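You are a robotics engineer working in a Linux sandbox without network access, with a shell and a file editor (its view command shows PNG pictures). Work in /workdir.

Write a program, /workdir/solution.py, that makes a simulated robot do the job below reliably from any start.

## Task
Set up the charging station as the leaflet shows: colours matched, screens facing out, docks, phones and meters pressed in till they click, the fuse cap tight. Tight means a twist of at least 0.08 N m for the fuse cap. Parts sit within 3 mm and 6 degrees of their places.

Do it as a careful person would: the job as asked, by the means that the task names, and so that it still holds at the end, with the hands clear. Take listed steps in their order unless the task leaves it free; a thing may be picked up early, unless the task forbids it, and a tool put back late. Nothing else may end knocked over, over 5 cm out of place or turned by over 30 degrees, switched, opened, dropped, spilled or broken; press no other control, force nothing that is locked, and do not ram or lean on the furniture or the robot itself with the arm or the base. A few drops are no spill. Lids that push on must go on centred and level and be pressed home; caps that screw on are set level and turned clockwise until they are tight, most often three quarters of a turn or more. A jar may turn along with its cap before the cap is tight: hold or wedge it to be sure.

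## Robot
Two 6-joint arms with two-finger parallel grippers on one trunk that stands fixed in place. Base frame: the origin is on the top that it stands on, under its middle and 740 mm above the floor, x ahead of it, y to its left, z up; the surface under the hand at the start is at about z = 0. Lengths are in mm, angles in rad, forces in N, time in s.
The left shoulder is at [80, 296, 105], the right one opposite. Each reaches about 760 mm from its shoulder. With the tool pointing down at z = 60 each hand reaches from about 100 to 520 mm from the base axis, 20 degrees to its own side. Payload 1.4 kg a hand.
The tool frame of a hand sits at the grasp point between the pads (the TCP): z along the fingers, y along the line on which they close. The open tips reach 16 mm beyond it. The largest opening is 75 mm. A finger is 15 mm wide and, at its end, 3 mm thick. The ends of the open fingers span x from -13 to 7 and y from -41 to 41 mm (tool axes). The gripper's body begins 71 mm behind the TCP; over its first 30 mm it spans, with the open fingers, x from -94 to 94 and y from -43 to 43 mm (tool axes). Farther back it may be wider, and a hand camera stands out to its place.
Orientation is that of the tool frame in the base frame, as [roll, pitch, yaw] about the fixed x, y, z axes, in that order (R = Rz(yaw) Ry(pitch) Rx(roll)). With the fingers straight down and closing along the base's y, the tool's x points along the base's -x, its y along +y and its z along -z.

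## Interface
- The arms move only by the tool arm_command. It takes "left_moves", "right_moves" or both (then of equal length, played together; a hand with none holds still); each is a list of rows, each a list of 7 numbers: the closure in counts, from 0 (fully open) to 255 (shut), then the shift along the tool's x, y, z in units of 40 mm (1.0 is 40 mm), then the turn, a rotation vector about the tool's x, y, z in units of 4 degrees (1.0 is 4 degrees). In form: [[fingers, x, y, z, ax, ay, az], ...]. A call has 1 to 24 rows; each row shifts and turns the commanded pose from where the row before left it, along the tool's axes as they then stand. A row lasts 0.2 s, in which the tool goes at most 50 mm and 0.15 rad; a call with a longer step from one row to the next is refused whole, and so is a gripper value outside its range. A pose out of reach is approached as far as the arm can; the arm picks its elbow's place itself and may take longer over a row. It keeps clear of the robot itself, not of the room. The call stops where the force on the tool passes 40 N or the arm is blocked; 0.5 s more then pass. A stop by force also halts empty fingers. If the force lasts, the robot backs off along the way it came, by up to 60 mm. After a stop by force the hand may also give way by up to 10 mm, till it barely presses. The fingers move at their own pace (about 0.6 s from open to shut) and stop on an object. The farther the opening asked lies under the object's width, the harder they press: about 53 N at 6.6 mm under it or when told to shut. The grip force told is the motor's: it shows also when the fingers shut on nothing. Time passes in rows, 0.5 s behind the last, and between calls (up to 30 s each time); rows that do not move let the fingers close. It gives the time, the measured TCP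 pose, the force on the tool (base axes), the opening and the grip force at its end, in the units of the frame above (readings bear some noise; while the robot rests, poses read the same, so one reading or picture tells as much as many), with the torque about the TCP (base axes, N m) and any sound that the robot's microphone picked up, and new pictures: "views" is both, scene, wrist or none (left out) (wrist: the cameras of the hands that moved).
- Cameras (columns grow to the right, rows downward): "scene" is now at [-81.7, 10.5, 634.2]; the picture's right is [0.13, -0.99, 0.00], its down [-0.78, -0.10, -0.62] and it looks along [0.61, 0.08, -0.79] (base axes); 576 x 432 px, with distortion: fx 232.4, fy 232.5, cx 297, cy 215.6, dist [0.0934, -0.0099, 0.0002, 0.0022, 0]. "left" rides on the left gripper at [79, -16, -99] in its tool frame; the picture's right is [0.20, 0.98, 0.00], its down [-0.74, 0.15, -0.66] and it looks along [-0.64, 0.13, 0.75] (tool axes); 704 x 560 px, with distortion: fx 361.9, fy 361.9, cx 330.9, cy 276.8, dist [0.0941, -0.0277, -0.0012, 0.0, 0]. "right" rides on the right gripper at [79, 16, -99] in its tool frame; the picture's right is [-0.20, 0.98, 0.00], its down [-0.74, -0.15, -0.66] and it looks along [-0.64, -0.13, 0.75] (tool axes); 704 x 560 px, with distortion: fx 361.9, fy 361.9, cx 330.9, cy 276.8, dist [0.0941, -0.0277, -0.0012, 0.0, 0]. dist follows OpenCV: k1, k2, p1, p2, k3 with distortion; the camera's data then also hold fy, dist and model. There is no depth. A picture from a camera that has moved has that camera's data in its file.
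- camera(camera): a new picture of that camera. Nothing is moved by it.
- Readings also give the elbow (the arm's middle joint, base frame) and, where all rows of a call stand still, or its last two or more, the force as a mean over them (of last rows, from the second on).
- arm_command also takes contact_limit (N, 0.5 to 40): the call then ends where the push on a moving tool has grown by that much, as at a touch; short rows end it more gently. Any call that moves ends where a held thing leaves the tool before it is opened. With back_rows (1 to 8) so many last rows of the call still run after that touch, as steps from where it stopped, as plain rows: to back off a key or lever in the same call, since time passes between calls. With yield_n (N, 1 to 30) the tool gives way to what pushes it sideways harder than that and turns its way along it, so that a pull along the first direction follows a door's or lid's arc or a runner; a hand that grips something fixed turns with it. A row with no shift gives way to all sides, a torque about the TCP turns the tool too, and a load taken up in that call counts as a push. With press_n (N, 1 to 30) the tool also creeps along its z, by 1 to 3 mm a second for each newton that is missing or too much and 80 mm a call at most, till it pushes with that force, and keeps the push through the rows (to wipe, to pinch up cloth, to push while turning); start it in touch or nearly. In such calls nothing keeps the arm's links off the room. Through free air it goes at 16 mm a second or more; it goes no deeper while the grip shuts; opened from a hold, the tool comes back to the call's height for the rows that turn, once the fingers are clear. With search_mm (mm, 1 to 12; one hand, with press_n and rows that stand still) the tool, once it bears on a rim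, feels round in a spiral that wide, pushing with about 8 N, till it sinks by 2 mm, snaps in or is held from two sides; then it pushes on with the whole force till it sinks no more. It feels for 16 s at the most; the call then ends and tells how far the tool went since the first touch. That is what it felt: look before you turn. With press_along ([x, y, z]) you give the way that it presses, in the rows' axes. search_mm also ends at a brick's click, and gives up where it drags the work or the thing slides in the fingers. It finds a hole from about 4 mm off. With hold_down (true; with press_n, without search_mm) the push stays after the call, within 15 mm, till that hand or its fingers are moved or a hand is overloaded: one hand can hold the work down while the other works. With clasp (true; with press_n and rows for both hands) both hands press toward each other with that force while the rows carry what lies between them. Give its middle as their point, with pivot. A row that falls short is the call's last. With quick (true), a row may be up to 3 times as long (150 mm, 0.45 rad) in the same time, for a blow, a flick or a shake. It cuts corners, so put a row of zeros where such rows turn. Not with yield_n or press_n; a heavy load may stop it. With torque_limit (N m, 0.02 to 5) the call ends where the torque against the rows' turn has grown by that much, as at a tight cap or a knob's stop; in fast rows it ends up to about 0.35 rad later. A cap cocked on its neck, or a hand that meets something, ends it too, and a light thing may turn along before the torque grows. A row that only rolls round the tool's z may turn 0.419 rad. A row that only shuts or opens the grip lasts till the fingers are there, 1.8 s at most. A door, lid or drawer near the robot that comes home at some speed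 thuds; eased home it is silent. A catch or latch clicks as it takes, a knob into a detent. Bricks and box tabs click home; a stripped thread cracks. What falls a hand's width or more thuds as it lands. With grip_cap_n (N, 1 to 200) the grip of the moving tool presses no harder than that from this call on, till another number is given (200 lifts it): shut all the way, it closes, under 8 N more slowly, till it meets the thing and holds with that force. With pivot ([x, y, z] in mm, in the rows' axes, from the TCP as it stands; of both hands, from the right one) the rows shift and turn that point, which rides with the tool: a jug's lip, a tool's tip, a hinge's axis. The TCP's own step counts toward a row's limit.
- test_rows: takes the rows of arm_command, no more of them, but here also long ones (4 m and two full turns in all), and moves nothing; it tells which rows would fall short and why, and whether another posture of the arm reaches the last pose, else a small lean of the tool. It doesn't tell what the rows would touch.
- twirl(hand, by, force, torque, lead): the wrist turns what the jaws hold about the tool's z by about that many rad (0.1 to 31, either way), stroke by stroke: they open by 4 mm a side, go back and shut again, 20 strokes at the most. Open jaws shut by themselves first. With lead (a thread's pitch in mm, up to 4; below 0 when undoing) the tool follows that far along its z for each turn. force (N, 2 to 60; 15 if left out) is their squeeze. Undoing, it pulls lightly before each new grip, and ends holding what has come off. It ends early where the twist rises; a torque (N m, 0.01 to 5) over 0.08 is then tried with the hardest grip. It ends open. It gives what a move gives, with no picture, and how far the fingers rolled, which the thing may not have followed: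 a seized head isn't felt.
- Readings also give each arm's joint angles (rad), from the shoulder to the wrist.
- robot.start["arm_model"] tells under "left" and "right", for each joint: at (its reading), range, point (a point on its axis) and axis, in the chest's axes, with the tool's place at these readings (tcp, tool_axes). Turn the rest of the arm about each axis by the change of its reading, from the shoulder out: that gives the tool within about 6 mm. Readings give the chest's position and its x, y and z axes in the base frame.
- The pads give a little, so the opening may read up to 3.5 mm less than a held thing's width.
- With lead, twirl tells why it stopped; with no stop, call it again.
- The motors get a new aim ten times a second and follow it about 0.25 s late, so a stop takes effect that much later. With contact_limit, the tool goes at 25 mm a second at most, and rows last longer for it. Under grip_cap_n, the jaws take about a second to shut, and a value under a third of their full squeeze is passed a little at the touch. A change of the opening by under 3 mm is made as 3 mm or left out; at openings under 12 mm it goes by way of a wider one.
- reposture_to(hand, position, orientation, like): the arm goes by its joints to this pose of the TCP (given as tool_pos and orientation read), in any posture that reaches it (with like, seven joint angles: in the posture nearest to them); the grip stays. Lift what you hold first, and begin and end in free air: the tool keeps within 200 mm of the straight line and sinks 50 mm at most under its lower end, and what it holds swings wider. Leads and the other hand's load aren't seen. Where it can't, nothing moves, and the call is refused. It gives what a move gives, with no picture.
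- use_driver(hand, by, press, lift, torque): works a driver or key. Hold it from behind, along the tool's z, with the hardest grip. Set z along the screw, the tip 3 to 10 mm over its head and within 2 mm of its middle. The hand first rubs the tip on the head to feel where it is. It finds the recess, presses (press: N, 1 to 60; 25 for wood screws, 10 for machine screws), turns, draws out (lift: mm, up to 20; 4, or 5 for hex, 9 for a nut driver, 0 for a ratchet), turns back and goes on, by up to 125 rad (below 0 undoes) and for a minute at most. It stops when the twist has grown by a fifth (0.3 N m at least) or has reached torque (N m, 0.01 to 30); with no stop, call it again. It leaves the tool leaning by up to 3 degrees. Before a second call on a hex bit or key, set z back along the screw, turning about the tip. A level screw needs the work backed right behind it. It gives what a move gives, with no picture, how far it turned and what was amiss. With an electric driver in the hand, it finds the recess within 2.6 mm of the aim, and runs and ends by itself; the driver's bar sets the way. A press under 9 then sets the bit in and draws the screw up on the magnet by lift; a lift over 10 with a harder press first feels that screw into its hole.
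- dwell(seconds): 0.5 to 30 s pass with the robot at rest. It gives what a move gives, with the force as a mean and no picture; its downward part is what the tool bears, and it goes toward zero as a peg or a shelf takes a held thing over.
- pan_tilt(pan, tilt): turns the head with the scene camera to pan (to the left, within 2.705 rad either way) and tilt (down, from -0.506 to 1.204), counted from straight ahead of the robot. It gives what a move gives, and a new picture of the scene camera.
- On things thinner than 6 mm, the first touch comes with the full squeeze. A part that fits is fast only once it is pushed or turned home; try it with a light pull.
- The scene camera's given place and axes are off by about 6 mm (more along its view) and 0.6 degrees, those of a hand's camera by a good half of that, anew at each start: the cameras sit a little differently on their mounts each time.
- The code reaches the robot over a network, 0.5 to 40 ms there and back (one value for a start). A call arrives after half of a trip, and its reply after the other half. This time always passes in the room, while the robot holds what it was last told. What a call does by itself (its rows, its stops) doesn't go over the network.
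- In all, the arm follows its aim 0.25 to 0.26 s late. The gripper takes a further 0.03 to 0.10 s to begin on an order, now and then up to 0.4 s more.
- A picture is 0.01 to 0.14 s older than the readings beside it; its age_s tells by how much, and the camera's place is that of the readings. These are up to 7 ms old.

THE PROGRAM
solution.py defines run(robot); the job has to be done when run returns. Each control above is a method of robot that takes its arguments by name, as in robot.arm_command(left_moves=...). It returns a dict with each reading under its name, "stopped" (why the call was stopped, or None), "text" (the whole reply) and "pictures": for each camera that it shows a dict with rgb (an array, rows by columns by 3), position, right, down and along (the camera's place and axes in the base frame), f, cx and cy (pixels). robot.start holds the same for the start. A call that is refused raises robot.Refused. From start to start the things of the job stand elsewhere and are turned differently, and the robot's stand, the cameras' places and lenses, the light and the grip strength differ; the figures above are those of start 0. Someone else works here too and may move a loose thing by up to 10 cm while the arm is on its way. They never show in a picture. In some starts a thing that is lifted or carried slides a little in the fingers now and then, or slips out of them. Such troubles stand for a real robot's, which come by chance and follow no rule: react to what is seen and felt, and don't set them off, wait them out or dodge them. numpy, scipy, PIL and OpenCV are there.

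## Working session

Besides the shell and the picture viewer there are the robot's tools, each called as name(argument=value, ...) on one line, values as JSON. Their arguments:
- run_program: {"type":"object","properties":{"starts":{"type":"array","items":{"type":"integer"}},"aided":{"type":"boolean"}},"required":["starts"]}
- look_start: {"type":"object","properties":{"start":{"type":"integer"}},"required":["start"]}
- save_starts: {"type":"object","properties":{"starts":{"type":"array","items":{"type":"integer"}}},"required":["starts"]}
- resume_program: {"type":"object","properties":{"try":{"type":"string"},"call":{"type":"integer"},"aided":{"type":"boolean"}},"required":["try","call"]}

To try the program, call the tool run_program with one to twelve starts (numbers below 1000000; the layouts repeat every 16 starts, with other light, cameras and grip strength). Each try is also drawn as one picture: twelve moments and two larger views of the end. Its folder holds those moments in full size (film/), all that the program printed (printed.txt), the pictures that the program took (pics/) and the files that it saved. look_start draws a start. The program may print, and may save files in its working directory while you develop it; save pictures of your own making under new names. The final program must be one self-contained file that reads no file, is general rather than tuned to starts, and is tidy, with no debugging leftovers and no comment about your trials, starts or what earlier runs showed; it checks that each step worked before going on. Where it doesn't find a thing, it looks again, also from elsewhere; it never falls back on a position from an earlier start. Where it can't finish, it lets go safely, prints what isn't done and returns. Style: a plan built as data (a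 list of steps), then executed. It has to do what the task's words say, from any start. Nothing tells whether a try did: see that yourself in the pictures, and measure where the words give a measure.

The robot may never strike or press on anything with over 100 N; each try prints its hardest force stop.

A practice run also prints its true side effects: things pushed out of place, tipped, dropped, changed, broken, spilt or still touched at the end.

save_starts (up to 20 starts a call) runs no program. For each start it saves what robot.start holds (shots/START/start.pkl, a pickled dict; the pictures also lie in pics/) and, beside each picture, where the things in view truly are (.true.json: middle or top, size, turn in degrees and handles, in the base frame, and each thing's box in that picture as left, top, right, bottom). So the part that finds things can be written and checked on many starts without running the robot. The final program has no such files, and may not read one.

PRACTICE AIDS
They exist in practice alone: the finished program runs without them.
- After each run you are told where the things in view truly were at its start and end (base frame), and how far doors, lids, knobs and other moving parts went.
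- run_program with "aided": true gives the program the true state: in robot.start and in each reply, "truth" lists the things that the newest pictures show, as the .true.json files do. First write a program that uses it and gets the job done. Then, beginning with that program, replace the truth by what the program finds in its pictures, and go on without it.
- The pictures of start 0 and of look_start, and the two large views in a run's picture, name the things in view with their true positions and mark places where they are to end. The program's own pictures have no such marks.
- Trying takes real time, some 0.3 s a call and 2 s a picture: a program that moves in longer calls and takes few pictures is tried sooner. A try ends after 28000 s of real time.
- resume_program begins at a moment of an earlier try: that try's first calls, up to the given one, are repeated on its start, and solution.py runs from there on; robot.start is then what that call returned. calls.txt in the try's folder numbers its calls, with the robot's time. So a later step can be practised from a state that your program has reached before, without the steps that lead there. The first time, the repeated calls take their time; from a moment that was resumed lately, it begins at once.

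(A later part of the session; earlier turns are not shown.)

```bash
cd /workdir && cat src/30_models.py src/35_spot.py src/40_chain.py
```

```text
# ---------------------------------------------------------------- what the things look like

# A part's frame has its origin in the middle of its foot; set in place, x points away from the robot.
# The station's frame lies on its top, in the middle of the row of coloured labels.
MAT, STATION_TOP = 2.0, 36.4
BAYS = dict(zip(COLOURS, (117.0, 39.0, -39.0, -117.0)))
HOLDER = (31.0, -181.0)
HOLES = {"rest": (50.62, 2.25, 25.32, 0.95), "dock": (31.0, 14.22, 20.17, 0.95), "meter": (-25.0, 2.37, 6.13, 1.3)}


def hole_marks(kind, bay):
    x, deep, wide, chamfer = HOLES[kind]
    return frame_marks((x, BAYS[bay], 0), deep * X, wide * Y, "dark", chamfer)


LABELS = Shape([], [m for bay, y in BAYS.items() for m in frame_marks((0, y, 0), 7 * X, 27 * Y, bay)])
HOUSING = Shape([slab(2, (19.2, -18.1, -17.2), 62.3, 180, 17.2, 6.2, 0.4, "any")],
                frame_marks((-43.07, -18.1, -17.4), 10.8 * Z, 165 * Y, "dark"))
FUSE_HOLDER = Shape([drum(9.85, (0, 4), "dark", HOLDER), drum(5.85, (4, 9.5), "dark", HOLDER)])
STATION = LABELS + HOUSING + FUSE_HOLDER + Shape([], [m for bay in BAYS for kind in HOLES for m in hole_marks(kind, bay)])
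LEAFLET = Shape([Solid([(x + back, y, z) for x, z in ((0, 0), (160, 258)) for y in (-213, 213) for back in (0, 2)], "light")])


def dock_shape(colour):
    return Shape([box(14, 20, (0, 20.1), colour, 0.95), box((-14, -3.2), 20, (18, 26.2), colour, 0.95),
                  slab(2, (10, 0, 23.3), 1.25, 4, 3.2, 1, 0, "not " + colour)])


def phone_shape(colour):
    return Shape([slab(0, (0, 0, 62), 29, 62, 5, 8.4, 1, colour)],
                 frame_marks((-5, 0, 62), 58 * Z, 25.75 * Y, "not " + colour, corner=6)
                 + frame_marks((-5, 0, 85.6), 8.2 * Z, 15.3 * Y, "light"))


REST = Shape([slab(0, (0, 0, 42.5), 25, 42.5, 2, 6.5, 0.5, "any")])
METER = Shape([slab(0, (0, 0, 36.85), 12, 25.25, 6.05, 2.1, 0.9, "any"), box(2.25, 6, (0, 13))],
              frame_marks((-6.05, 0, 35.87), 19.59 * Z, 9.66 * Y, "dark")
              + frame_marks((-6.05, 0, 43.24), 9.58 * Z, 8.1 * Y, "light")
              + frame_marks((0, 0, 62.1), 2.25 * X, 6.12 * Y, "dark"))
FUSE = Shape([drum(3.07, (0, 32), "any", sides=12)],
             ring_marks(3.1, 32, "any", on_top=True) + ring_marks(3.07, 26.3, "any") + ring_marks(3.07, 5.7, "any"))
CAP = Shape([Solid(np.r_[drum(10.95, (0, 18.7)).points, drum(9.6, (0, 20)).points], "dark")])

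# Each rack: its half length, half width and height, and the feet of the things in it.
RACKS = {
    "phone": ((101, 40, 30), [(52 * k - 78, 0, 6) for k in range(4)]),
    "rest": ((84.3, 34.5, 26), [(44 * k - 66, 0, 6) for k in range(4)]),
    "meter": ((22, 113, 20), [(0, 96 - 48 * k, 8) for k in range(4)] + [(0, -96, 6)]),
}


def rack_shape(kind):
    a, b, h = RACKS[kind][0]
    return Shape([slab(2, (0, 0, h / 2), a, b, h / 2, 5, 0.8, "dark")])


@functools.lru_cache
def finger_shape(opening):
    """Both fingers, from the tips to where they stop tapering, in the tool frame."""
    tip = [(6.2, 0, 13.6), (6.2, 2.7, 13.6), (-5.45, 0, 13.9), (-5.45, 2.7, 13.9)]
    knee = [(x, y, -10.2) for x in (5.35, -24.55) for y in (0, 7.4)]
    root = [(x, y, -48) for x in (5.8, -49) for y in (0, 22.4)]
    return Shape([Solid([(x, side * (y + opening / 2), z) for x, y, z in part], "dark")
                  for side in (-1, 1) for part in (tip + knee, knee + root)])


PALM = Shape([box((-94, 8), 90, (-105, -44))])

# ---------------------------------------------------------------- spotting things in a wide view

BENCH = np.array([[40, -520], [680, 720]])


def colour_maps(view):
    """For each kind of surface, how much each pixel looks like it."""
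    if not hasattr(view, "maps"):
        r, g, b = np.log(view.image + 0.03).transpose(2, 0, 1)
        u, v, bright = r - g, b - g, view.image.max(2)
        ramp = lambda x, low, high: np.clip((x - low) / (high - low), 0, 1).astype(np.float32)
        maps = {"red": ramp(u - 0.7 * abs(v), 0.15, 0.45), "yellow": ramp(-v - 2.5 * abs(u - 0.17), 0.15, 0.5),
                "green": ramp(np.minimum(-0.62 * u, -v), 0.07, 0.22), "blue": ramp(np.minimum(v, 0.25 - u), 0.21, 0.38)}
        maps["colour"] = np.max(list(maps.values()), 0)
        maps["dark"] = ramp(-bright, -0.48, -0.3) * (1 - maps["colour"])
        maps["white"] = ramp(bright, 0.4, 0.62) * ramp(-np.hypot(u, v), -0.25, -0.12)
        maps["ground"] = (1 - maps["dark"]) * (1 - maps["colour"])
        view.maps = maps
    return view.maps


def station_sketch():
    patches = [(HOUSING.solids[0].points, "white"), (box((-43.2, -43), (-183, 147), (-28, -7)).points, "dark")]
    for bay, y in BAYS.items():
        patches += [(box((17, 45), (y - 20, y + 20), 0.1).points, "dark"), (box(7, (y - 27, y + 27), 0.1).points, bay)]
    return patches


def rack_sketch(kind, feet):
    """Coloured patches, the farthest first, that look like a rack with things at these feet from the robot's side."""
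    a, b, h = RACKS[kind][0]
    contents = {"phone": [(box(5, 29, (24, 124)), "colour"), (box((-5.2, -5), 24, (24, 117)), None)],
                "rest": [(box(2, 25, (20, 85)), "white")],
                "meter": [(box(6, 12, (12, 62)), "white"), (box((-6.2, -6), 9, (18, 55)), None)]}[kind]
    patches = [(box(a + 14, b + 14, (0, h)).points, "ground"), (box(a + 4, b + 4, (0, h + 3)).points, None),
               (box(a, b, (0, h)).points, "dark")]
    return patches + [(solid.points + foot, look) for foot in sorted(feet, key=lambda p: -p[0]) for solid, look in contents]


def match_sketch(view, patches, T, reach):
    """Slides a sketch drawn at T over the picture. Gives the best score and the pose that goes with it."""
    outlines = [view.project(apply(T, points)) for points, _ in patches]
    low = np.floor(np.concatenate(outlines).min(0)).astype(int)
    size = np.ceil(np.concatenate(outlines).max(0)).astype(int) - low + 1
    if size.max() > 1.2 * view.size.max():
        return 0.0, T
    looks = sorted({look for _, look in patches if look})
    canvas = np.zeros(size[::-1], np.uint8)
    for outline, (_, look) in zip(outlines, patches):
        hull = cv2.convexHull(np.rint((outline - low) * 8).astype(np.int32))
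        cv2.fillConvexPoly(canvas, hull, looks.index(look) + 1 if look else 0, shift=3)
    window = np.float32([[1, 0, reach - low[0]], [0, 1, reach - low[1]]])
    score = np.zeros((2 * reach + 1, 2 * reach + 1))
    for k, look in enumerate(looks):
        mask = (canvas == k + 1).astype(np.float32)
        area = cv2.warpAffine(colour_maps(view)[look], window, tuple(size + 2 * reach), flags=cv2.INTER_NEAREST)
        score += np.log(0.05 + cv2.matchTemplate(area, mask, cv2.TM_CCORR).clip(0) / max(mask.sum(), 1)) / len(looks)
    _, best, _, at = cv2.minMaxLoc(score)
    return np.exp(best), pose(view.on_level(view.project(T[:3, 3]) + at - reach, T[2, 3])[0], T[:3, :3])


def spot_sketch(view, patches, level, yaws, around=None):
    """The best few poses of a sketch anywhere on the bench, or near a point, the best first."""
    cell = int(view.focus[0] / 6)
    uv = np.mgrid[cell // 2:view.size[0]:cell, cell // 2:view.size[1]:cell].reshape(2, -1).T
    spots = view.on_level(uv, level)
    spots = spots[((spots[:, :2] > BENCH[0] + (60, 0)) & (spots[:, :2] < BENCH[1] - (90, 0))).all(1)]
    if around is not None:
        spots = spots[norm(spots[:, :2] - around[:2]) < 220]
    tries, found = [match_sketch(view, patches, flat_pose(*spot, yaw), cell // 2 + 3)
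                    for spot in spots for yaw in np.radians(yaws)], []
    while tries and len(found) < 4:
        best = max(tries, key=lambda t: t[0])
        tries = [t for t in tries if norm(t[1][:3, 3] - best[1][:3, 3]) > 30]
        for turn in (0.16, 0.08, 0.04):
            best = max((match_sketch(view, patches, best[1] @ pose(R=rot(Z, k * turn)), 5) for k in (-1, 0, 1)), key=lambda t: t[0])
        found.append(best)
    return [T for score, T in sorted(found, key=lambda t: -t[0]) if score > 0.3 and T[0, 3] > BENCH[0, 0] + 90]


def spot_blobs(view, look, size, level, known):
    """Places of patches of one look that suit a thing of this size, with scores. known: (points, margin) to leave out."""
    mask = (colour_maps(view)[look] > 0.5).astype(np.uint8)
    for points, margin in known:
        inside = apply(inv(view.T), points)[:, 2] > 10
        if inside.sum() > 2:
            hull = cv2.convexHull(np.rint(view.project(points[inside])).astype(np.int32))
            cv2.fillConvexPoly(mask, hull, 0)
            cv2.polylines(mask, [hull], True, 0, max(1, int(2 * margin * view.focus[0] / norm(points.mean(0) - view.T[:3, 3]))))
    _, _, stats, middles = cv2.connectedComponentsWithStats(cv2.morphologyEx(mask, cv2.MORPH_OPEN, np.ones((2, 2))))
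    found = []
    for (_, _, wide, high, area), uv in zip(stats[1:], middles[1:]):
        spot = view.on_level(uv, level)[0]
        depth = apply(inv(view.T), spot)[2]
        share = area * (depth / view.focus[0] / size) ** 2 * depth / norm(spot - view.T[:3, 3])
        if (spot[:2] > BENCH[0]).all() and (spot[:2] < BENCH[1]).all() and 0.04 < share < 2.5:
            found.append((np.exp(-abs(np.log(share))) * min(1, area / max(wide, high) ** 2 / 0.5), spot))
    return sorted(found, key=lambda f: -f[0])

# ---------------------------------------------------------------- kinematics

JOINTS = [0, 1, 3, 4, 5, 6]
STRAIGHT = 0.3  # an elbow that is bent less than this does not move smoothly


class Chain:
    """The six joints of one arm. Every method takes a stack of joint angles or poses."""

    def __init__(self, start, side):
        model = start["arm_model"][side]
        axes, origin = np.array(start["chest axes"]), np.array(start["chest position"])
        self.home, self.range = np.array(model["at"])[JOINTS], np.array(model["range"])[JOINTS]
        self.points = np.array(model["point"])[JOINTS] @ axes + origin
        self.axes = unit(np.array(model["axis"])[JOINTS] @ axes)
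        self.tool = pose(np.array(model["tcp"]) @ axes + origin,
                         Rotation.from_matrix((np.array(model["tool_axes"]) @ axes).T).as_matrix())
        p, a = self.points, self.axes
        wrist = p[5] + a[5] * ((p[4] - p[5]) @ a[5])
        self.wrist, self.roll_axis = apply(inv(self.tool), wrist), a[5] @ self.tool[:3, :3]
        self.bearing = np.arctan2(-a[1, 0], a[1, 1])
        self.links = [self.in_plane(v, self.bearing) for v in np.diff([*p[:4], wrist], axis=0)]
        self.bend_axis = self.in_plane(a[4], self.bearing)
        self.handed = np.sign(np.cross(a[1], a[5]) @ a[4])

    @staticmethod
    def in_plane(v, bearing):
        return v[..., 0] * np.cos(bearing) + v[..., 1] * np.sin(bearing) - 1j * v[..., 2]

    def forward(self, q):
        """The tool's poses, and a point on each joint's axis with that axis."""
        q = np.atleast_2d(q)
        R, shift, points, axes = np.eye(3)[None], np.zeros((1, 3)), [], []
        for p, a, angle in zip(self.points, self.axes, (q - self.home).T):
            at = R @ p + shift
            R = R @ rot(a, angle)
            shift = at - R @ p
            points.append(R @ p + shift)
            axes.append(R @ a)
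        T = np.tile(np.eye(4), (len(q), 1, 1))
        T[:, :3, :3], T[:, :3, 3] = R, shift
        return T @ self.tool, np.stack(points, 1), np.stack(axes, 1)

    def jacobian(self, q, at=(0, 0, 0)):
        """Shift of a point of the tool and turn of the tool, in base axes, for each joint."""
        T, points, axes = self.forward(q)
        lever = (T[:, :3, :3] @ np.asarray(at, float) + T[:, :3, 3])[:, None] - points
        return np.concatenate([np.cross(axes, lever), axes], 2).transpose(0, 2, 1)

    def own_weight(self, q):
        """Torque of the arm's weight about each joint, in N m."""
        T, p, axes = self.forward(q)
        on_tool = [T[:, :3, :3] @ v + T[:, :3, 3] for v in (self.wrist, self.wrist * (1, 1, 0.55))]
        masses = zip((1.3, 1.0, 0.45, 0.4, 0.7), [(p[:, 1] + p[:, 2]) / 2, (p[:, 2] + p[:, 3]) / 2, p[:, 4], *on_tool])
        return sum((np.cross(centre[:, None] - p, -9.81e-3 * kg * Z) * axes).sum(2) * (np.arange(6) <= k + 1)
                   for k, (kg, centre) in enumerate(masses))

    def inverse(self, T):
        """Joint angles, elbow up, and by how much they stay within their ranges (below 0: out of reach)."""
        T = np.reshape(T, (-1, 4, 4))
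        R, a = T[:, :3, :3], self.axes
        shoulder, upper, fore, hand = self.links
        wrist = T[:, :3, 3] + R @ self.wrist - self.points[0]
        bearing = np.arctan2(wrist[:, 1], wrist[:, 0])
        across = np.stack([-np.sin(bearing), np.cos(bearing), 0 * bearing], 1)
        pitch = np.angle(self.in_plane(self.handed * np.cross(across, R @ self.roll_axis), bearing) / self.bend_axis)
        span = self.in_plane(wrist, bearing) - hand * np.exp(1j * pitch) - shoulder
        cosine = (abs(span) ** 2 - abs(upper) ** 2 - abs(fore) ** 2) / (2 * abs(upper * fore))
        crook = np.arccos(np.clip(cosine, -1, 1))
        elbow = crook - np.angle(fore / upper)
        lift = np.angle(span / (upper + fore * np.exp(1j * elbow)))
        swing = bearing - self.bearing
        rest = (rot(Z, swing) @ rot(a[1], pitch)).transpose(0, 2, 1) @ R @ self.tool[:3, :3].T
        v = rest @ a[5]
        bend = np.arctan2(v @ np.cross(a[4], a[5]), v @ a[5])
        v = rot(a[4], -bend) @ rest @ a[4]
        roll = np.arctan2(v @ np.cross(a[5], a[4]), v @ a[4])
        q = self.home + np.stack([swing * a[0, 2], lift, elbow, pitch - lift - elbow, bend, roll], 1)
        q = self.range.mean(1) + wrap(q - self.range.mean(1))
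        return q, np.minimum(self.margin(q), 0.4 * (crook - STRAIGHT) + np.minimum(1 - abs(cosine), 0))

    def margin(self, q):
        return np.minimum(q - self.range[:, 0], self.range[:, 1] - q).min(-1)


def tool_axes(yaw, tilt):
    """Fingers down, heading along yaw and tipped forward by tilt (both in degrees)."""
    return rot(Z, np.radians(yaw)) @ rot(Y, -np.radians(tilt)) @ DOWN
```

```bash
cd /workdir && cat src/45_arm.py src/50_survey.py
```

```text
# ---------------------------------------------------------------- moving an arm

# Per joint: N m per rad; the lag by friction in rad, unloaded and per N m; the bend in rad per N m; the play in rad.
STIFFNESS = np.array([78, 78, 78, 10, 10, 10.0])
FRICTION = np.array([[6, 3.6, 3.6, 9.9, 10.5, 10.5], [0, 1.95, 1.95, 3.5, 5, 0]]) / 1000
SAG = np.array([0, 1, 5, 10, 5, 5]) / 1000
BACKLASH = np.array([3.3, 0.8, 0.4, 1.1, 2.4, 2.1]) / 1000
SHOULDER, WRIST = np.array([[0, 1, 0, 0, 0, 0], [0, 0, 0, 1, 1, 0]])
WIDEST = 75.0
PINCH = np.array([-1.0, 0.0, 6.0])
PHONE_WEIGHT = 1.3


class Trouble(Exception):
    """Something did not go as planned."""


class Missing(Trouble):
    """A part is nowhere to be seen."""

    def __init__(self, part):
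        super().__init__(f"the {part.name} was not found")
        self.part = part


class Arm:
    """One arm. q is what its motors read and told what they were told; errors turn q into the true angles."""

    def __init__(self, robot, side):
        self.robot, self.side, self.chain = robot, side, Chain(robot.start, side)
        self.errors = np.array([np.zeros(6), SAG, BACKLASH, np.zeros(6)])
        self.slack, self.closure, self.clicked = np.zeros(6), 0.0, False
        self.held = self.in_hand = self.hold_doubt = self.width = None
        self.read(robot.start)
        self.told = self.q.copy()
        self.gains = View(robot.start["pictures"][side]).gains
        self.nominal_mount = inv(self.chain.forward(self.q)[0][0]) @ View(robot.start["pictures"][side]).T
        self.mount, self.mount_support = self.nominal_mount, 0.5
        self.parked = self.solve(pose((220, 380 if side == "left" else -320, 280), tool_axes(15 * (side == "left"), 45)))[0][0]

    def read(self, reply):
        self.reply = reply
        value = lambda name: np.array(reply[f"{self.side}_{name}"], float)
        q = value("joint angles")[JOINTS]
        told = pose(value("tool_pos"), Rotation.from_euler("xyz", value("orientation")).as_matrix())
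        T, noise = self.chain.forward(q)[0][0], np.repeat([0.12, 0.0006], 3)
        J = self.chain.jacobian(q)[0] / noise[:, None]
        miss = (gap(T, told).reshape(2, 3) @ T[:3, :3].T).ravel() / noise
        self.q = q + np.linalg.solve(J.T @ J + np.eye(6) / 0.0006 ** 2, J.T @ miss)
        self.opening, self.force = float(value("finger_gap")), value("contact_force")

    def load(self, q):
        """Torque of the held part's weight about each joint, in N m."""
        if self.held is None or self.held.kind != "phone":
            return np.zeros_like(np.atleast_2d(q))
        return -PHONE_WEIGHT / 1000 * self.chain.jacobian(q, apply(self.in_hand, self.held.middle))[:, 2]

    def droop(self, q):
        """How far the joints give way to the weight that the motors do not make up for."""
        return (self.load(q) + 0.03 * self.chain.own_weight(q)) / STIFFNESS

    def friction(self, q):
        return FRICTION[0] + FRICTION[1] * abs(self.chain.own_weight(q) + self.load(q))

    @property
    def aim(self):
        """Where the motors would come to rest without friction."""
        return self.told + self.droop(self.told)[0]

    def error_terms(self, q, slack):
        """What each kind of error (offset, sag, backlash, local rest) is multiplied with."""
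        q = np.atleast_2d(q)
        return np.stack([np.ones_like(q), self.chain.own_weight(q) + self.load(q), -slack + 0 * q, np.ones_like(q)], 1)

    def true_angles(self, q, slack):
        return q + (self.error_terms(q, slack) * self.errors).sum(1)

    def motor_angles(self, true, slack=0.0):
        return true - (self.error_terms(true, slack) * self.errors).sum(1)

    @property
    def angles(self):
        return self.true_angles(self.q, self.slack)[0]

    @property
    def tool(self):
        return self.chain.forward(self.angles)[0][0]

    @property
    def foot(self):
        """The point that pushes, in the tool frame."""
        return self.in_hand[:3, 3] if self.held else PINCH

    def blinds(self):
        """What hides things from the hand's camera, as (shape, pose in the hand, margin)."""
        hand = [(finger_shape(round(self.opening)) + PALM, np.eye(4), 1.5)]
        return hand + [(self.held.shape, self.in_hand, 1.5)] if self.held else hand

    def solve(self, T):
        """True joint angles for tool poses, and how far their motors stay from the ends of their ranges."""
        true, margin = self.chain.inverse(T)
        return true, np.minimum(margin + 0.02, self.chain.margin(true - self.errors[0]))

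    def send(self, aims, opening=None, look=False, **options):
        """Plays one row for each of the aims. Gives why the arm was stopped, if it was."""
        aims = np.asarray(aims)
        if opening is not None:
            self.closure = float(np.clip(255 * (1 - opening / WIDEST), 0, 255))
        told = np.clip(aims - self.droop(aims), self.chain.range[:, 0] + 0.004, self.chain.range[:, 1] - 0.004)
        for first in range(0, len(aims), 24):
            part = slice(first, first + 24)
            poses = self.chain.forward(np.r_[[self.told], told[part]])[0]
            rows = [[self.closure, *(gap(A, B) / np.repeat([40, np.radians(4)], 3)).tolist()]
                    for A, B in zip(poses, poses[1:])]
            views = "wrist" if look and part.stop >= len(aims) else "none"
            before = self.q
            self.take(self.robot.arm_command(**{self.side + "_moves": rows}, views=views, **options))
            stopped = self.reply["stopped"] or ("out of reach" if "out of reach" in self.reply["text"] else None)
            self.track_slack(before, [] if stopped else aims[part])
            self.told = self.q.copy() if stopped else told[part][-1]
            if self.has_lost():
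                raise Trouble(f"the {self.held.name} slipped out of the hand")
            if stopped:
                return stopped
        return None

    def has_lost(self):
        return self.held is not None and self.opening < self.width - 3.5

    def track_slack(self, start, aims):
        """Notes on which side of its backlash each joint lies, from how far it has gone since it last turned round."""
        at, way, lag = start, np.zeros(6), self.friction(self.q)[0]
        for aim in aims:
            dragged = np.clip(at, aim - lag, aim + lag)
            back = (dragged - at) * way < 0
            self.slack = np.clip(self.slack + back * (at - start) / BACKLASH, -1, 1)
            start, way, at = np.where(back, at, start), np.where(dragged == at, way, dragged - at), dragged
        self.slack = np.clip(self.slack + (self.q - start) / np.maximum(BACKLASH, 0.0015), -1, 1)

    def take(self, reply):
        self.read(reply)
        heard = " ".join(line for line in reply["text"].lower().splitlines() if line.startswith("heard"))
        for sound in re.findall("snap|click|pop", heard):
            self.clicked = sound != "pop"

    def rows(self, path, pace=1.0):
        """Aims along a path of aims, at a share of full speed, starting and ending gently."""
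        path = np.asarray(path)
        pieces = np.maximum(np.ceil(abs(np.diff(path, axis=0)).max(1) / 0.03).astype(int), 1)
        path = np.concatenate([np.linspace(a, b, n, endpoint=False) for a, b, n in zip(path, path[1:], pieces)] + [path[-1:]])
        T = self.chain.forward(path)[0]
        turn = Rotation.from_matrix(T[:-1, :3, :3].transpose(0, 2, 1) @ T[1:, :3, :3]).magnitude()
        cost = np.max([norm(np.diff(T[:, :3, 3], axis=0)) / 45, turn / 0.135, abs(np.diff(path, axis=0)).max(1) / 0.2], 0)
        cost = np.r_[0, np.cumsum(cost + 1e-9)]
        for count in itertools.count(1):
            speeds = np.minimum(pace, np.minimum(0.4 * np.arange(1, count + 1), 0.12 * 2.2 ** np.arange(count)[::-1].clip(0, 9)))
            if speeds.sum() >= cost[-1]:
                marks = np.cumsum(speeds) / speeds.sum() * cost[-1]
                return np.stack([np.interp(marks, cost, column) for column in path.T], 1)

    def lead(self, path):
        """Aims for true joint angles: each motor that has to move leads by what friction takes."""
        way, trail, aims = np.zeros(6), self.angles, []
        for true, motor, lag in zip(path, self.motor_angles(path), self.friction(path)):
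            moves = abs(true - trail) > 0.0012
            way, trail = np.where(moves, np.sign(true - trail), way), np.where(moves, true, trail)
            aims.append(np.where(way, motor + way * (lag + self.errors[2]), self.q))
        return np.array(aims)

    def play(self, aims, rest=1, **options):
        """Sends aims, splitting steps that are too long."""
        T = self.chain.forward(np.r_[[self.aim], aims])[0]
        steps = [gap(A, B) for A, B in zip(T, T[1:])]
        counts = [int(max(norm(d[:3]) / 47, norm(d[3:]) / 0.14)) + 1 for d in steps]
        aims = np.concatenate([np.linspace(a, b, n + 1)[1:] for a, b, n in zip([self.aim, *aims], aims, counts)])
        return self.send(np.r_[aims, np.tile(aims[-1], (rest, 1))], **options)

    def follow(self, path, pace=1.0, **options):
        """Moves through true joint angles."""
        return self.play(self.lead(self.rows(np.r_[[self.angles], np.reshape(path, (-1, 6))], 0.85 * pace)), **options)

    def line(self, goal):
        """Joint angles along the straight way of the tool to a pose."""
        here = self.tool
        count = int(max(norm(gap(here, goal)[:3]) / 12, norm(gap(here, goal)[3:]) / 0.1)) + 1
        return self.solve([between(here, goal, (k + 1) / count) for k in range(count)])[0]

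    def reach(self, goal, within=1.5):
        """Goes slowly to a nearby pose, and once more if the pinch is not there."""
        for _ in range(2):
            if self.follow(self.line(goal), 0.2) or norm(apply(goal, PINCH) - apply(self.tool, PINCH)) < within:
                break

    def sight(self, point):
        """The turns of the shoulder and of two wrist joints that bring the foot to a point."""
        J = self.chain.jacobian(self.angles, self.foot)[0, :3] * (SHOULDER + WRIST)
        return np.linalg.pinv(J) @ (point - apply(self.tool, self.foot))

    def steer(self, point):
        """Turns the wrist until the shoulder alone can lower the foot on to a point."""
        for _ in range(6):
            turn = self.sight(point) * WRIST
            way = np.sign(turn) * (abs(turn) > 0.003)
            if not way.any():
                return
            lag = np.clip((self.aim - self.q) * way, *np.outer((1, 1.6), self.friction(self.q)))
            self.send([self.q + way * (abs(turn) + lag + BACKLASH * (1 - way * self.slack))] * 2)

    def lower(self, point, beyond, **options):
        """Lowers the foot by the shoulder alone, while friction holds the other joints."""
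        turn, lag = self.sight(point - beyond * Z), self.friction(self.q)[0]
        return self.play([self.q + (share * turn + lag) * SHOULDER for share in (0.3, 0.55, 0.8, 1)], **options)

    def press(self, true, pushes, **options):
        """Aims at joint angles and so far beyond them that the foot gives each of the pushes in turn.

        A push is a force in N and a twist about the vertical in N m.
        """
        J, lag = self.chain.jacobian(true, self.foot)[0], self.friction(true)
        torques = np.reshape(pushes, (-1, 4)) @ np.r_[J[:3] / 1000, J[5:]]
        bends = (1 / STIFFNESS + self.errors[1]) * torques + np.tanh(torques / (2 * lag * STIFFNESS)) * lag
        return self.play(self.motor_angles(true) + bends, **options)

    def set_fingers(self, opening, **options):
        return self.send([self.aim], opening, **options)

    def settle(self):
        """Aims the motors where they stand. That ends any push, and the drift that the rows gather."""
        self.told = self.q - self.droop(self.q)[0]
        T = self.chain.forward(self.told)[0][0]
        self.take(self.robot.reposture_to(hand=self.side, position=T[:3, 3].tolist(), like=np.insert(self.told, 2, 0).tolist(),
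                                          orientation=Rotation.from_matrix(T[:3, :3]).as_euler("xyz").tolist()))

# ---------------------------------------------------------------- calibration

ERROR_DOUBT = np.array([[45, 40, 30, 45, 45, 70], [0.1, 1.5, 2.5, 6, 6, 3], [1.2, 1, 1, 1.2, 1.2, 1.2], [2.5, 2, 2.5, 4, 4, 4]]) / 1000
HEAD_DOUBT, HEAD_TURN = spread((5, 5, 9), 0.6), spread(1.0, 0.15)


class Survey:
    """A Kalman filter over the errors of both arms and of the head camera, and over the poses of all things."""

    def __init__(self, arms, things):
        self.arms, self.things, self.head = arms, things, np.zeros(6)
        self.cov = block_diag(*map(self.first_doubt, arms), HEAD_DOUBT, np.zeros((6 * len(things),) * 2))
        sizes = [ERROR_DOUBT.size] * len(arms) + [6] * (len(things) + 1)
        self.slot = {key: np.arange(end - size, end) for key, size, end in zip([*arms, None, *things], sizes, np.cumsum(sizes))}
        self.last = {arm: arm.q for arm in arms}

    @staticmethod
    def first_doubt(arm):
        """The joints may be far off, but in such a way that the fingertips are not."""
        cov = np.diag(ERROR_DOUBT.ravel() ** 2)
        H = np.tile(arm.chain.jacobian(arm.q)[0, :3], 4) * arm.error_terms(arm.q, 0.0).ravel()
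        return cov - cov @ H.T @ np.linalg.solve(H @ cov @ H.T + 7 ** 2 * np.eye(3), H @ cov)

    def put(self, thing, T, cov, on=None):
        """Starts afresh with a thing at T, give or take cov. It shares the doubt of what it stands on."""
        own, base = self.slot[thing], self.slot[on]
        A = carry_over(inv(on.T) @ T) if on else np.zeros((6, 6))
        shared = A @ self.cov[base]
        self.cov[own], self.cov[:, own] = shared, shared.T
        self.cov[np.ix_(own, own)] = shared[:, base] @ A.T + cov
        thing.T = T

    def save(self):
        return self.cov.copy(), [thing.T for thing in self.things]

    def restore(self, saved):
        """Takes back what has been put since saving."""
        self.cov = saved[0].copy()
        for thing, T in zip(self.things, saved[1]):
            thing.T = T

    def view(self, picture, arm=None):
        """A view from the head or an arm as it stands. The arm's local error fades with the way that it has gone."""
        view = View(picture, arm.gains if arm else None)
        view.arm = arm
        if arm:
            local, keep = self.slot[arm][-6:], (0.6 if arm.held else 0.93) * np.exp(-norm(arm.q - self.last[arm]) / 0.6)
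            self.cov[local] *= keep
            self.cov[:, local] *= keep
            self.cov[local, local] += (1 - keep ** 2) * ERROR_DOUBT[-1] ** 2
            arm.errors[-1] *= keep
            view.q, view.terms, self.last[arm] = arm.q, arm.error_terms(arm.q, arm.slack)[0], arm.q
        else:
            self.cov[np.ix_(self.slot[None], self.slot[None])] += HEAD_TURN
        self.locate(view)
        return view

    def locate(self, view):
        """Sets the view's pose, and how it moves with each of its errors."""
        arm = view.arm
        if not arm:
            view.T, view.slopes = view.read @ step(self.head), np.eye(6)
            return
        true = view.q + (view.terms * arm.errors).sum(0)
        tool = arm.chain.forward(true)[0][0]
        view.T = tool @ arm.mount
        J = block_diag(view.T[:3, :3].T, view.T[:3, :3].T) @ arm.chain.jacobian(true, arm.mount[:3, 3])[0]
        view.slopes = np.tile(J, 4) * view.terms.ravel()
        view.blinds = [(shape, tool @ T, grow) for shape, T, grow in arm.blinds()]

    def slopes(self, view, thing):
        """How the pose that a thing has in a view changes with the unknowns."""
        H = np.zeros((6, len(self.cov)))
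        H[:, self.slot[view.arm]] = -carry_over(inv(view.T) @ thing.T) @ view.slopes
        H[:, self.slot[thing]] = np.eye(6)
        return H

    def doubt(self, view, thing):
        H = self.slopes(view, thing)
        return H @ self.cov @ H.T

    def sway(self, thing, against):
        """The doubt in mm of a thing's place on the bench, measured from another."""
        H = np.c_[np.eye(6), -carry_over(inv(against.T) @ thing.T)][:2]
        both = np.r_[self.slot[thing], self.slot[against]]
        return np.sqrt(abs(np.trace(H @ self.cov[np.ix_(both, both)] @ H.T)))

    def learn(self, view, thing, fit):
        weight = np.linalg.solve(np.eye(6) + fit.info @ thing.roughness, fit.info)
        seen, done = inv(view.T) @ fit.T, np.zeros(len(self.cov))
        for _ in range(3):
            H = self.slopes(view, thing)
            gain = self.cov @ H.T @ np.linalg.solve(np.eye(6) + weight @ H @ self.cov @ H.T, weight)
            change = gain @ (gap(thing.T, view.T @ seen) + H @ done) - done
            done += change
            self.head = self.head + change[self.slot[None]]
            for arm in self.arms:
                arm.errors = arm.errors + change[self.slot[arm]].reshape(-1, 6)
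            for other in self.things:
                other.T = None if other.T is None else other.T @ step(change[self.slot[other]])
            self.locate(view)
        self.cov -= gain @ H @ self.cov
        self.cov = (self.cov + self.cov.T) / 2
```

```bash
cd /workdir && cat src/55_room.py src/60_route.py
```

```text
# ---------------------------------------------------------------- things, seats and free space

FREE = 14.0


def block(x, y, z, T=np.eye(4)):
    """A box between the given bounds, as the pose of its middle and its half sizes."""
    low, high = np.array([x, y, z], float).T
    return T @ pose((low + high) / 2), (high - low) / 2


def depth_in(P, T, half):
    """How far points lie outside a box (below 0: inside)."""
    d = abs((P - T[:3, 3].astype(P.dtype)) @ T[:3, :3].astype(P.dtype)) - half.astype(P.dtype)
    out = np.maximum(d, 0)
    return np.sqrt(np.einsum("...k,...k", out, out)) + np.minimum(np.maximum(np.maximum(d[..., 0], d[..., 1]), d[..., 2]), 0)


def skin(T, half, spacing, radius=0.0):
    """Balls (x, y, z, radius) over the surface of a box."""
    grid = np.array(list(itertools.product(*[np.linspace(-1, 1, int(2 * h / spacing) + 2) for h in half])))
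    P = apply(T, grid[abs(grid).max(1) == 1] * half)
    return np.c_[P, np.full(len(P), radius)]


@functools.lru_cache
def hand_balls(side, opening):
    """Groups of balls that cover a hand: each finger, the body and the camera."""
    finger = []
    for z in np.arange(16, -60, -4.5):
        far = np.interp(-z, (-16, 10.2, 48, 60), (-7, -25, -49, -57))
        thick, spare = np.interp(-z, (-16, 10.2, 48, 60), (3, 7.5, 23, 26)), np.interp(-z, (0, 60), (0, 2))
        finger += [(x, thick + opening / 2, z, spare) for x in np.linspace(far, 7, int((7 - far) / 7) + 2)]
        finger += [(x, opening / 2, z, 0) for x in (far, 7)]
    body = skin(*block((-89, 3), (-38, 38), (-100, -68)), 13, 9)
    camera = np.array([87, -16 if side == "left" else 16, -108, 26.0])
    stalk = np.linspace((-20, 0, -130, 15), camera - (0, 0, 0, 11), 7)
    motor = [(-44, 0, z, 42) for z in (-115, -140, -166)]
    return [np.array(finger), np.array(finger) * (1, -1, 1, 1), body, np.r_[[camera], stalk, motor]]


class Thing:
    """Anything on the bench. T is its pose (None while its place is unknown) and seat what it stands in."""

    def __init__(self, name, kind, shape):
        self.name, self.kind, self.shape = name, kind, shape
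        self.T = self.seat = None
        self.blocks = [block(*np.c_[solid.points.min(0), solid.points.max(0)]) for solid in shape.solids]
        if kind == "leaflet":
            self.blocks = [block((-3, 60), (-218, 218), (0, 306), pose(R=rot(Y, np.radians(31.8))))]
        self.corners = np.concatenate([solid.points for solid in shape.solids])
        self.middle = (self.corners.min(0) + self.corners.max(0)) / 2
        self.radius = norm(self.corners - self.middle).max()
        self.balls = np.concatenate([skin(T, half, self.radius / 8 + 2) for T, half in self.blocks])
        self.roughness = spread(0.1, 0.06) if kind == "station" else spread(0.3, np.degrees(0.3 / self.radius))


class Seat:
    """A place for a part on a base thing (None: the bench). The hand sets the part in by depth; let go, it sinks by drop.

    The way in is narrow from the height mouth down. A part is to end in its home.
    """

    def __init__(self, base, offset, depth=0.0, play=spread((1.5, 1.5, 0.5), (1, 1, 3)), home=False, clicks=False,
                 drop=0.0, mouth=None):
        self.base, self.offset, self.depth, self.play = base, offset, depth, play
        self.home, self.clicks, self.drop, self.mouth = home, clicks, drop, mouth or depth

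    @property
    def T(self):
        return self.base.T @ self.offset if self.base else self.offset

    def but(self, **changes):
        other = copy.copy(self)
        vars(other).update(changes)
        return other

    def turned(self, yaw):
        return self.but(offset=self.offset @ pose(R=rot(Z, yaw)))

    def loosely(self):
        """The same place for a part that is not pressed home."""
        short = 2.0 * self.clicks
        return self.but(offset=shifted(self.offset, short * Z), depth=self.depth - short, mouth=self.mouth - short,
                        home=False, clicks=False)

    def same(self, other):
        return other is not None and other.base is self.base and norm(other.offset[:2, 3] - self.offset[:2, 3]) < 1


class Room:
    """What an arm has to keep off. The fixed parts are given from the station, which stands among them."""

    AROUND_STATION = [block((-900, 900), (-900, 900), (-200, -STATION_TOP + MAT)),
                      block((330, 500), (-900, 900), (-50, 900)), block((-900, 500), (-800, -630), (-50, 900)),
                      block((-250, 330), (520, 900), (-50, 70)), block((130, 330), (500, 900), (-50, 230)),
                      block((5, 35), (-218, 182), (-40, -26))]
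    AROUND_ROBOT = [block((-130, 55), (-50, 50), (0, 700)), block((10, 105), (255, 345), (0, 140)),
                    block((10, 105), (-345, -255), (0, 140))]

    def __init__(self, arm, other_hand, things, survey):
        self.arm, station = arm, things[0]
        self.blocks = [(None, station.T @ T, half) for T, half in self.AROUND_STATION]
        self.blocks += [(None, T, half) for T, half in self.AROUND_ROBOT]
        self.blocks.append((None, *block((-100, 115), (-70, 70), (-215, 20), other_hand)))
        for thing in things:
            if thing.T is not None:
                grow = np.clip(1.5 * survey.sway(thing, station) - 3, 0, 20) * np.array([1, 1, 0.2])
                self.blocks += [(thing, thing.T @ T, half + grow) for T, half in thing.blocks]

    def with_thing(self, thing, T):
        """The same room with one thing elsewhere."""
        room = copy.copy(self)
        room.blocks = [b for b in self.blocks if b[0] is not thing] + [(thing, T @ B, half) for B, half in thing.blocks]
        return room

    def distance(self, T, balls, without=(), limit=40.0, floor=True):
        """How far a group of balls, at each of the poses T, stays from everything (up to a limit)."""
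        out = np.full(len(T), limit)
        middle = (balls[:, :3].min(0) + balls[:, :3].max(0)) / 2
        centres, size = T[:, :3, :3] @ middle + T[:, :3, 3], (norm(balls[:, :3] - middle) + balls[:, 3]).max()
        P = (balls[:, :3] @ T[:, :3, :3].transpose(0, 2, 1) + T[:, None, :3, 3]).astype(np.float32)
        for thing, place, half in self.blocks[not floor:]:
            if thing is None or thing not in without:
                near = depth_in(centres, place, half) < size + out
                if near.any():
                    out[near] = np.minimum(out[near], (depth_in(P[near], place, half) - balls[:, 3]).min(1))
        return out

    def clearance(self, q, opening, load=None, without=()):
        """How far the arm stays from everything. load: a part and its pose in the hand."""
        T, joints, _ = self.arm.chain.forward(q)
        without = (*without, load[0]) if load else without
        out = np.min([self.distance(T, balls, without) for balls in hand_balls(self.arm.side, round(opening))], 0)
        links = np.stack([joints[:, 2], (joints[:, 2] + joints[:, 3]) / 2, joints[:, 3], joints[:, 4]], 1)
        out = np.minimum(out, np.min([depth_in(links, place, half) for _, place, half in self.blocks], (0, 2)) - 42)
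        return np.minimum(out, self.distance(T @ load[1], load[0].balls, without)) if load else out

    def way_out(self, T, opening, load=None, rise=0.0, least=1.0):
        """Tool poses that lead from T, first straight up by rise, into free air; None where there are none."""
        start = shifted(T, rise * Z)
        if rise:
            q, margin = self.arm.solve([shifted(T, h * Z) for h in np.linspace(0, rise, 4)])
            if margin.min() < 0.01 or self.clearance(q, opening, without=load[:1] if load else ()).min() < least:
                return None
        back = unit((T[:3, 0] - T[:3, 2]) * (1, 1, 0))
        ways = unit([Z, Z + 0.5 * back, -T[:3, 2], Z + 1.2 * back, 0.3 * Z + back])
        lengths = np.arange(0, 130, 6.0)
        q, margin = self.arm.solve([shifted(start, way * length) for way in ways for length in lengths])
        clear = np.where(margin > 0.01, self.clearance(q, opening, load), -9).reshape(len(ways), -1)
        fine = np.minimum.accumulate(clear, 1) >= np.minimum(least, clear[:, :1] - 0.3)
        cost = np.where(fine & (clear > FREE + 2), lengths + 8 * np.arange(len(ways))[:, None], np.inf)
        way, length = np.unravel_index(cost.argmin(), cost.shape)
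        return [start, shifted(start, ways[way] * lengths[length])] if np.isfinite(cost.min()) and clear[0, 0] > least - 3 else None

    def passable(self, a, b, opening, load, least):
        count = int(travel(a, b) / 14) + 2
        return all(self.clearance(np.linspace(a, b, count)[part], opening, load).min() > least
                   for part in (slice(count // 2 % 6, None, 6), slice(None)))

    def path(self, a, b, opening, load=None):
        """Joint angles that lead from a to b through free air, by at most two corners; None where there are none."""
        least = min(FREE, self.clearance([a, b], opening, load).min() - 2)
        if self.passable(a, b, opening, load, least):
            return [b]
        chance, count = np.random.default_rng(0), 260
        T = self.arm.chain.forward(a + (b - a) * chance.uniform(-0.2, 1.2, (count, 1)).clip(0, 1))[0]
        T[:, :3, 3] += chance.normal((-0.6, 0, 1), 0.9, (count, 3)) * chance.uniform(20, 110, (count, 1))
        q, margin = self.arm.solve(T)
        q = np.r_[q[margin > 0.03], self.arm.parked + chance.normal(0, 0.3, (30, 6))]
        q = q[(self.clearance(q, opening, load) > FREE + 8) & (self.arm.chain.margin(q) > 0.03)]
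        q = q[np.argsort(travel(a, q) + travel(q, b))]
        first, last = [], []
        for corner in q[:90]:
            ends = [self.passable(corner, end, opening, load, least) for end in (a, b)]
            if all(ends):
                return [corner, b]
            pairs = [(corner, other) for other in last if ends[0]] + [(other, corner) for other in first if ends[1]]
            for one, two in sorted(pairs, key=lambda pair: travel(*pair))[:3]:
                if self.passable(one, two, opening, load, least):
                    return [one, two, b]
            first, last = first + [corner] * ends[0], last + [corner] * ends[1]
        return None


def travel(a, b):
    """Roughly how far the hand goes between two sets of joint angles, in mm."""
    return norm((b - a) * (450, 420, 380, 260, 200, 130))

# ---------------------------------------------------------------- choosing grips

# For each kind of part: the points where it is pinched, the best tilt of the hand, and its width
# across y and across x where it may be gripped that way.
HANDLING = {
    "fuse": ([(0, 0, 30)], 25, 6.3, None), "cap": ([(0, 0, 17)], 20, 22, None),
    "rest": ([(0, 0, 68), (0, 0, 54), (0, 0, 42)], 24, 50, None), "dock": ([(-3, 0, 25), (5, 0, 24)], 32, 40, 28),
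    "phone": ([(0, 0, 102), (0, 0, 88), (0, 0, 74)], 24, 58, None), "meter": ([(0, 0, 48)], 32, 24, None),
}
ROUND = ("fuse", "cap")
REGRIP = 2.0


class Grip:
    """A way for one arm to hold a part: T is the tool's pose in the part's frame."""

    def __init__(self, arm, T, width, cost):
        self.arm, self.T, self.width, self.cost = arm, T, width, cost
        self.opening = min(width + 11, WIDEST)


def grips_for(kind, arm):
    points, best, wide, deep = HANDLING[kind]
    headings = range(0, 360, 15) if kind in ROUND else range(0, 360, 90 if deep else 180)
    grips = []
    for heading, tilt, (k, point) in itertools.product(headings, range(0, 70, 4), enumerate(points)):
        T = pose(point, tool_axes(heading, tilt)) @ pose(-PINCH)
        width = deep if deep and heading % 180 else wide
        grips.append(Grip(arm, T, width, ((tilt - best) / 25) ** 2 + (0.8 if deep else 0.1) * k + 0.3 * (width != wide)))
    return grips


def foot_in_sight(grip):
    """Whether the hand's camera sees the foot of a part that is held this way, and what lies just under it."""
    Q = apply(inv(grip.arm.mount) @ inv(grip.T), (0, 0, -8))
    return -Q[1] / Q[2] < 0.68


class Router:
    """Finds the grips, and places for a change of grip, by which a part gets from where it is into a seat."""

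    def __init__(self, part, rooms):
        self.part, self.rooms = part, rooms
        self.grips = [grip for arm in rooms for grip in grips_for(part.kind, arm)]
        self.poses = np.array([grip.T for grip in self.grips])

    def reach_costs(self, T, seat):
        """For each grip on the part at T: a cost that grows near the ends of the arm's reach."""
        cost = np.full(len(self.grips), np.inf)
        for arm in self.rooms:
            these = np.array([grip.arm is arm for grip in self.grips])
            tools = T @ self.poses[these]
            raised = tools.copy()
            raised[:, 2, 3] += seat.depth + 15
            margin = np.minimum(arm.solve(tools)[1], arm.solve(raised)[1])
            cost[these] = np.where(margin > 0.04, np.exp(-margin / 0.12), np.inf)
        return cost

    def crowding(self, T, seat, usable):
        """For each usable grip on the part at T: a cost that grows as the open hand nears other things."""
        cost = np.full(len(self.grips), np.inf)
        for arm, opening in {(grip.arm, grip.opening) for grip in self.grips}:
            these = usable & np.array([grip.arm is arm and grip.opening == opening for grip in self.grips])
            if these.any():
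                clear = self.rooms[arm].clearance(arm.solve(T @ self.poses[these])[0], opening, without=[self.part])
                cost[these] = np.where(clear > 1.0, 1.5 * np.exp(-clear / 4), np.inf)
        if seat.base and seat is not self.part.seat:
            cost += [(seat.base.kind == "rack") + (0 if foot_in_sight(grip) else 2.5) for grip in self.grips]
        return cost

    def open_to(self, T, seat, grip):
        """Whether the hand gets to and from the part at T, both empty and loaded."""
        room = self.rooms[grip.arm].with_thing(self.part, T)
        return bool(room.way_out(T @ grip.T, grip.opening)
                    and room.way_out(T @ grip.T, grip.width, (self.part, inv(grip.T)), seat.depth + 5))

    def route(self, goals, stages=(), hops=1):
        """The cost and the legs (grip, seat) of the cheapest way into one of the goal seats."""
        seats = [self.part.seat, *goals, *stages]
        poses = [self.part.T] + [seat.T for seat in seats[1:]]
        costs = np.array([self.reach_costs(T, seat) for T, seat in zip(poses, seats)])
        own = np.array([grip.cost for grip in self.grips])
        looked, opened = set(), set()
        for _ in range(400):
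            cost, legs = self.cheapest(costs, own, len(goals), hops)
            if not np.isfinite(cost):
                break
            visits = [(at, g) for g, *ends in legs for at in ends]
            fresh = [at for at, _ in visits if at not in looked]
            if fresh:
                costs[fresh[0]] += self.crowding(poses[fresh[0]], seats[fresh[0]], np.isfinite(costs[fresh[0]]))
                looked.add(fresh[0])
                continue
            for at, g in visits:
                if (at, g) not in opened and not self.open_to(poses[at], seats[at], self.grips[g]):
                    costs[at, g] = np.inf
                    break
                opened.add((at, g))
            else:
                return cost + REGRIP * (hops - 1), [(self.grips[g], seats[end]) for g, _, end in legs]
        return np.inf, []

    @staticmethod
    def cheapest(costs, own, goals, hops):
        """The cost and the legs (grip, from, to) of the cheapest way from place 0 to one of the places 1 to goals."""
        so_far, history = np.r_[0, np.full(len(costs) - 1, np.inf)], []
        for _ in range(hops):
            picks = so_far[:, None] + costs + own
            puts = picks.min(0) + costs
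            history.append((picks.argmin(0), puts.argmin(1)))
            so_far = puts.min(1)
            at, best = 1 + so_far[1:1 + goals].argmin(), so_far[1:1 + goals].min()
            so_far[:1 + goals] = np.inf
        legs = []
        for origins, grips in history[::-1]:
            legs.insert(0, (grips[at], origins[grips[at]], at))
            at = legs[0][1]
        return best, legs
```

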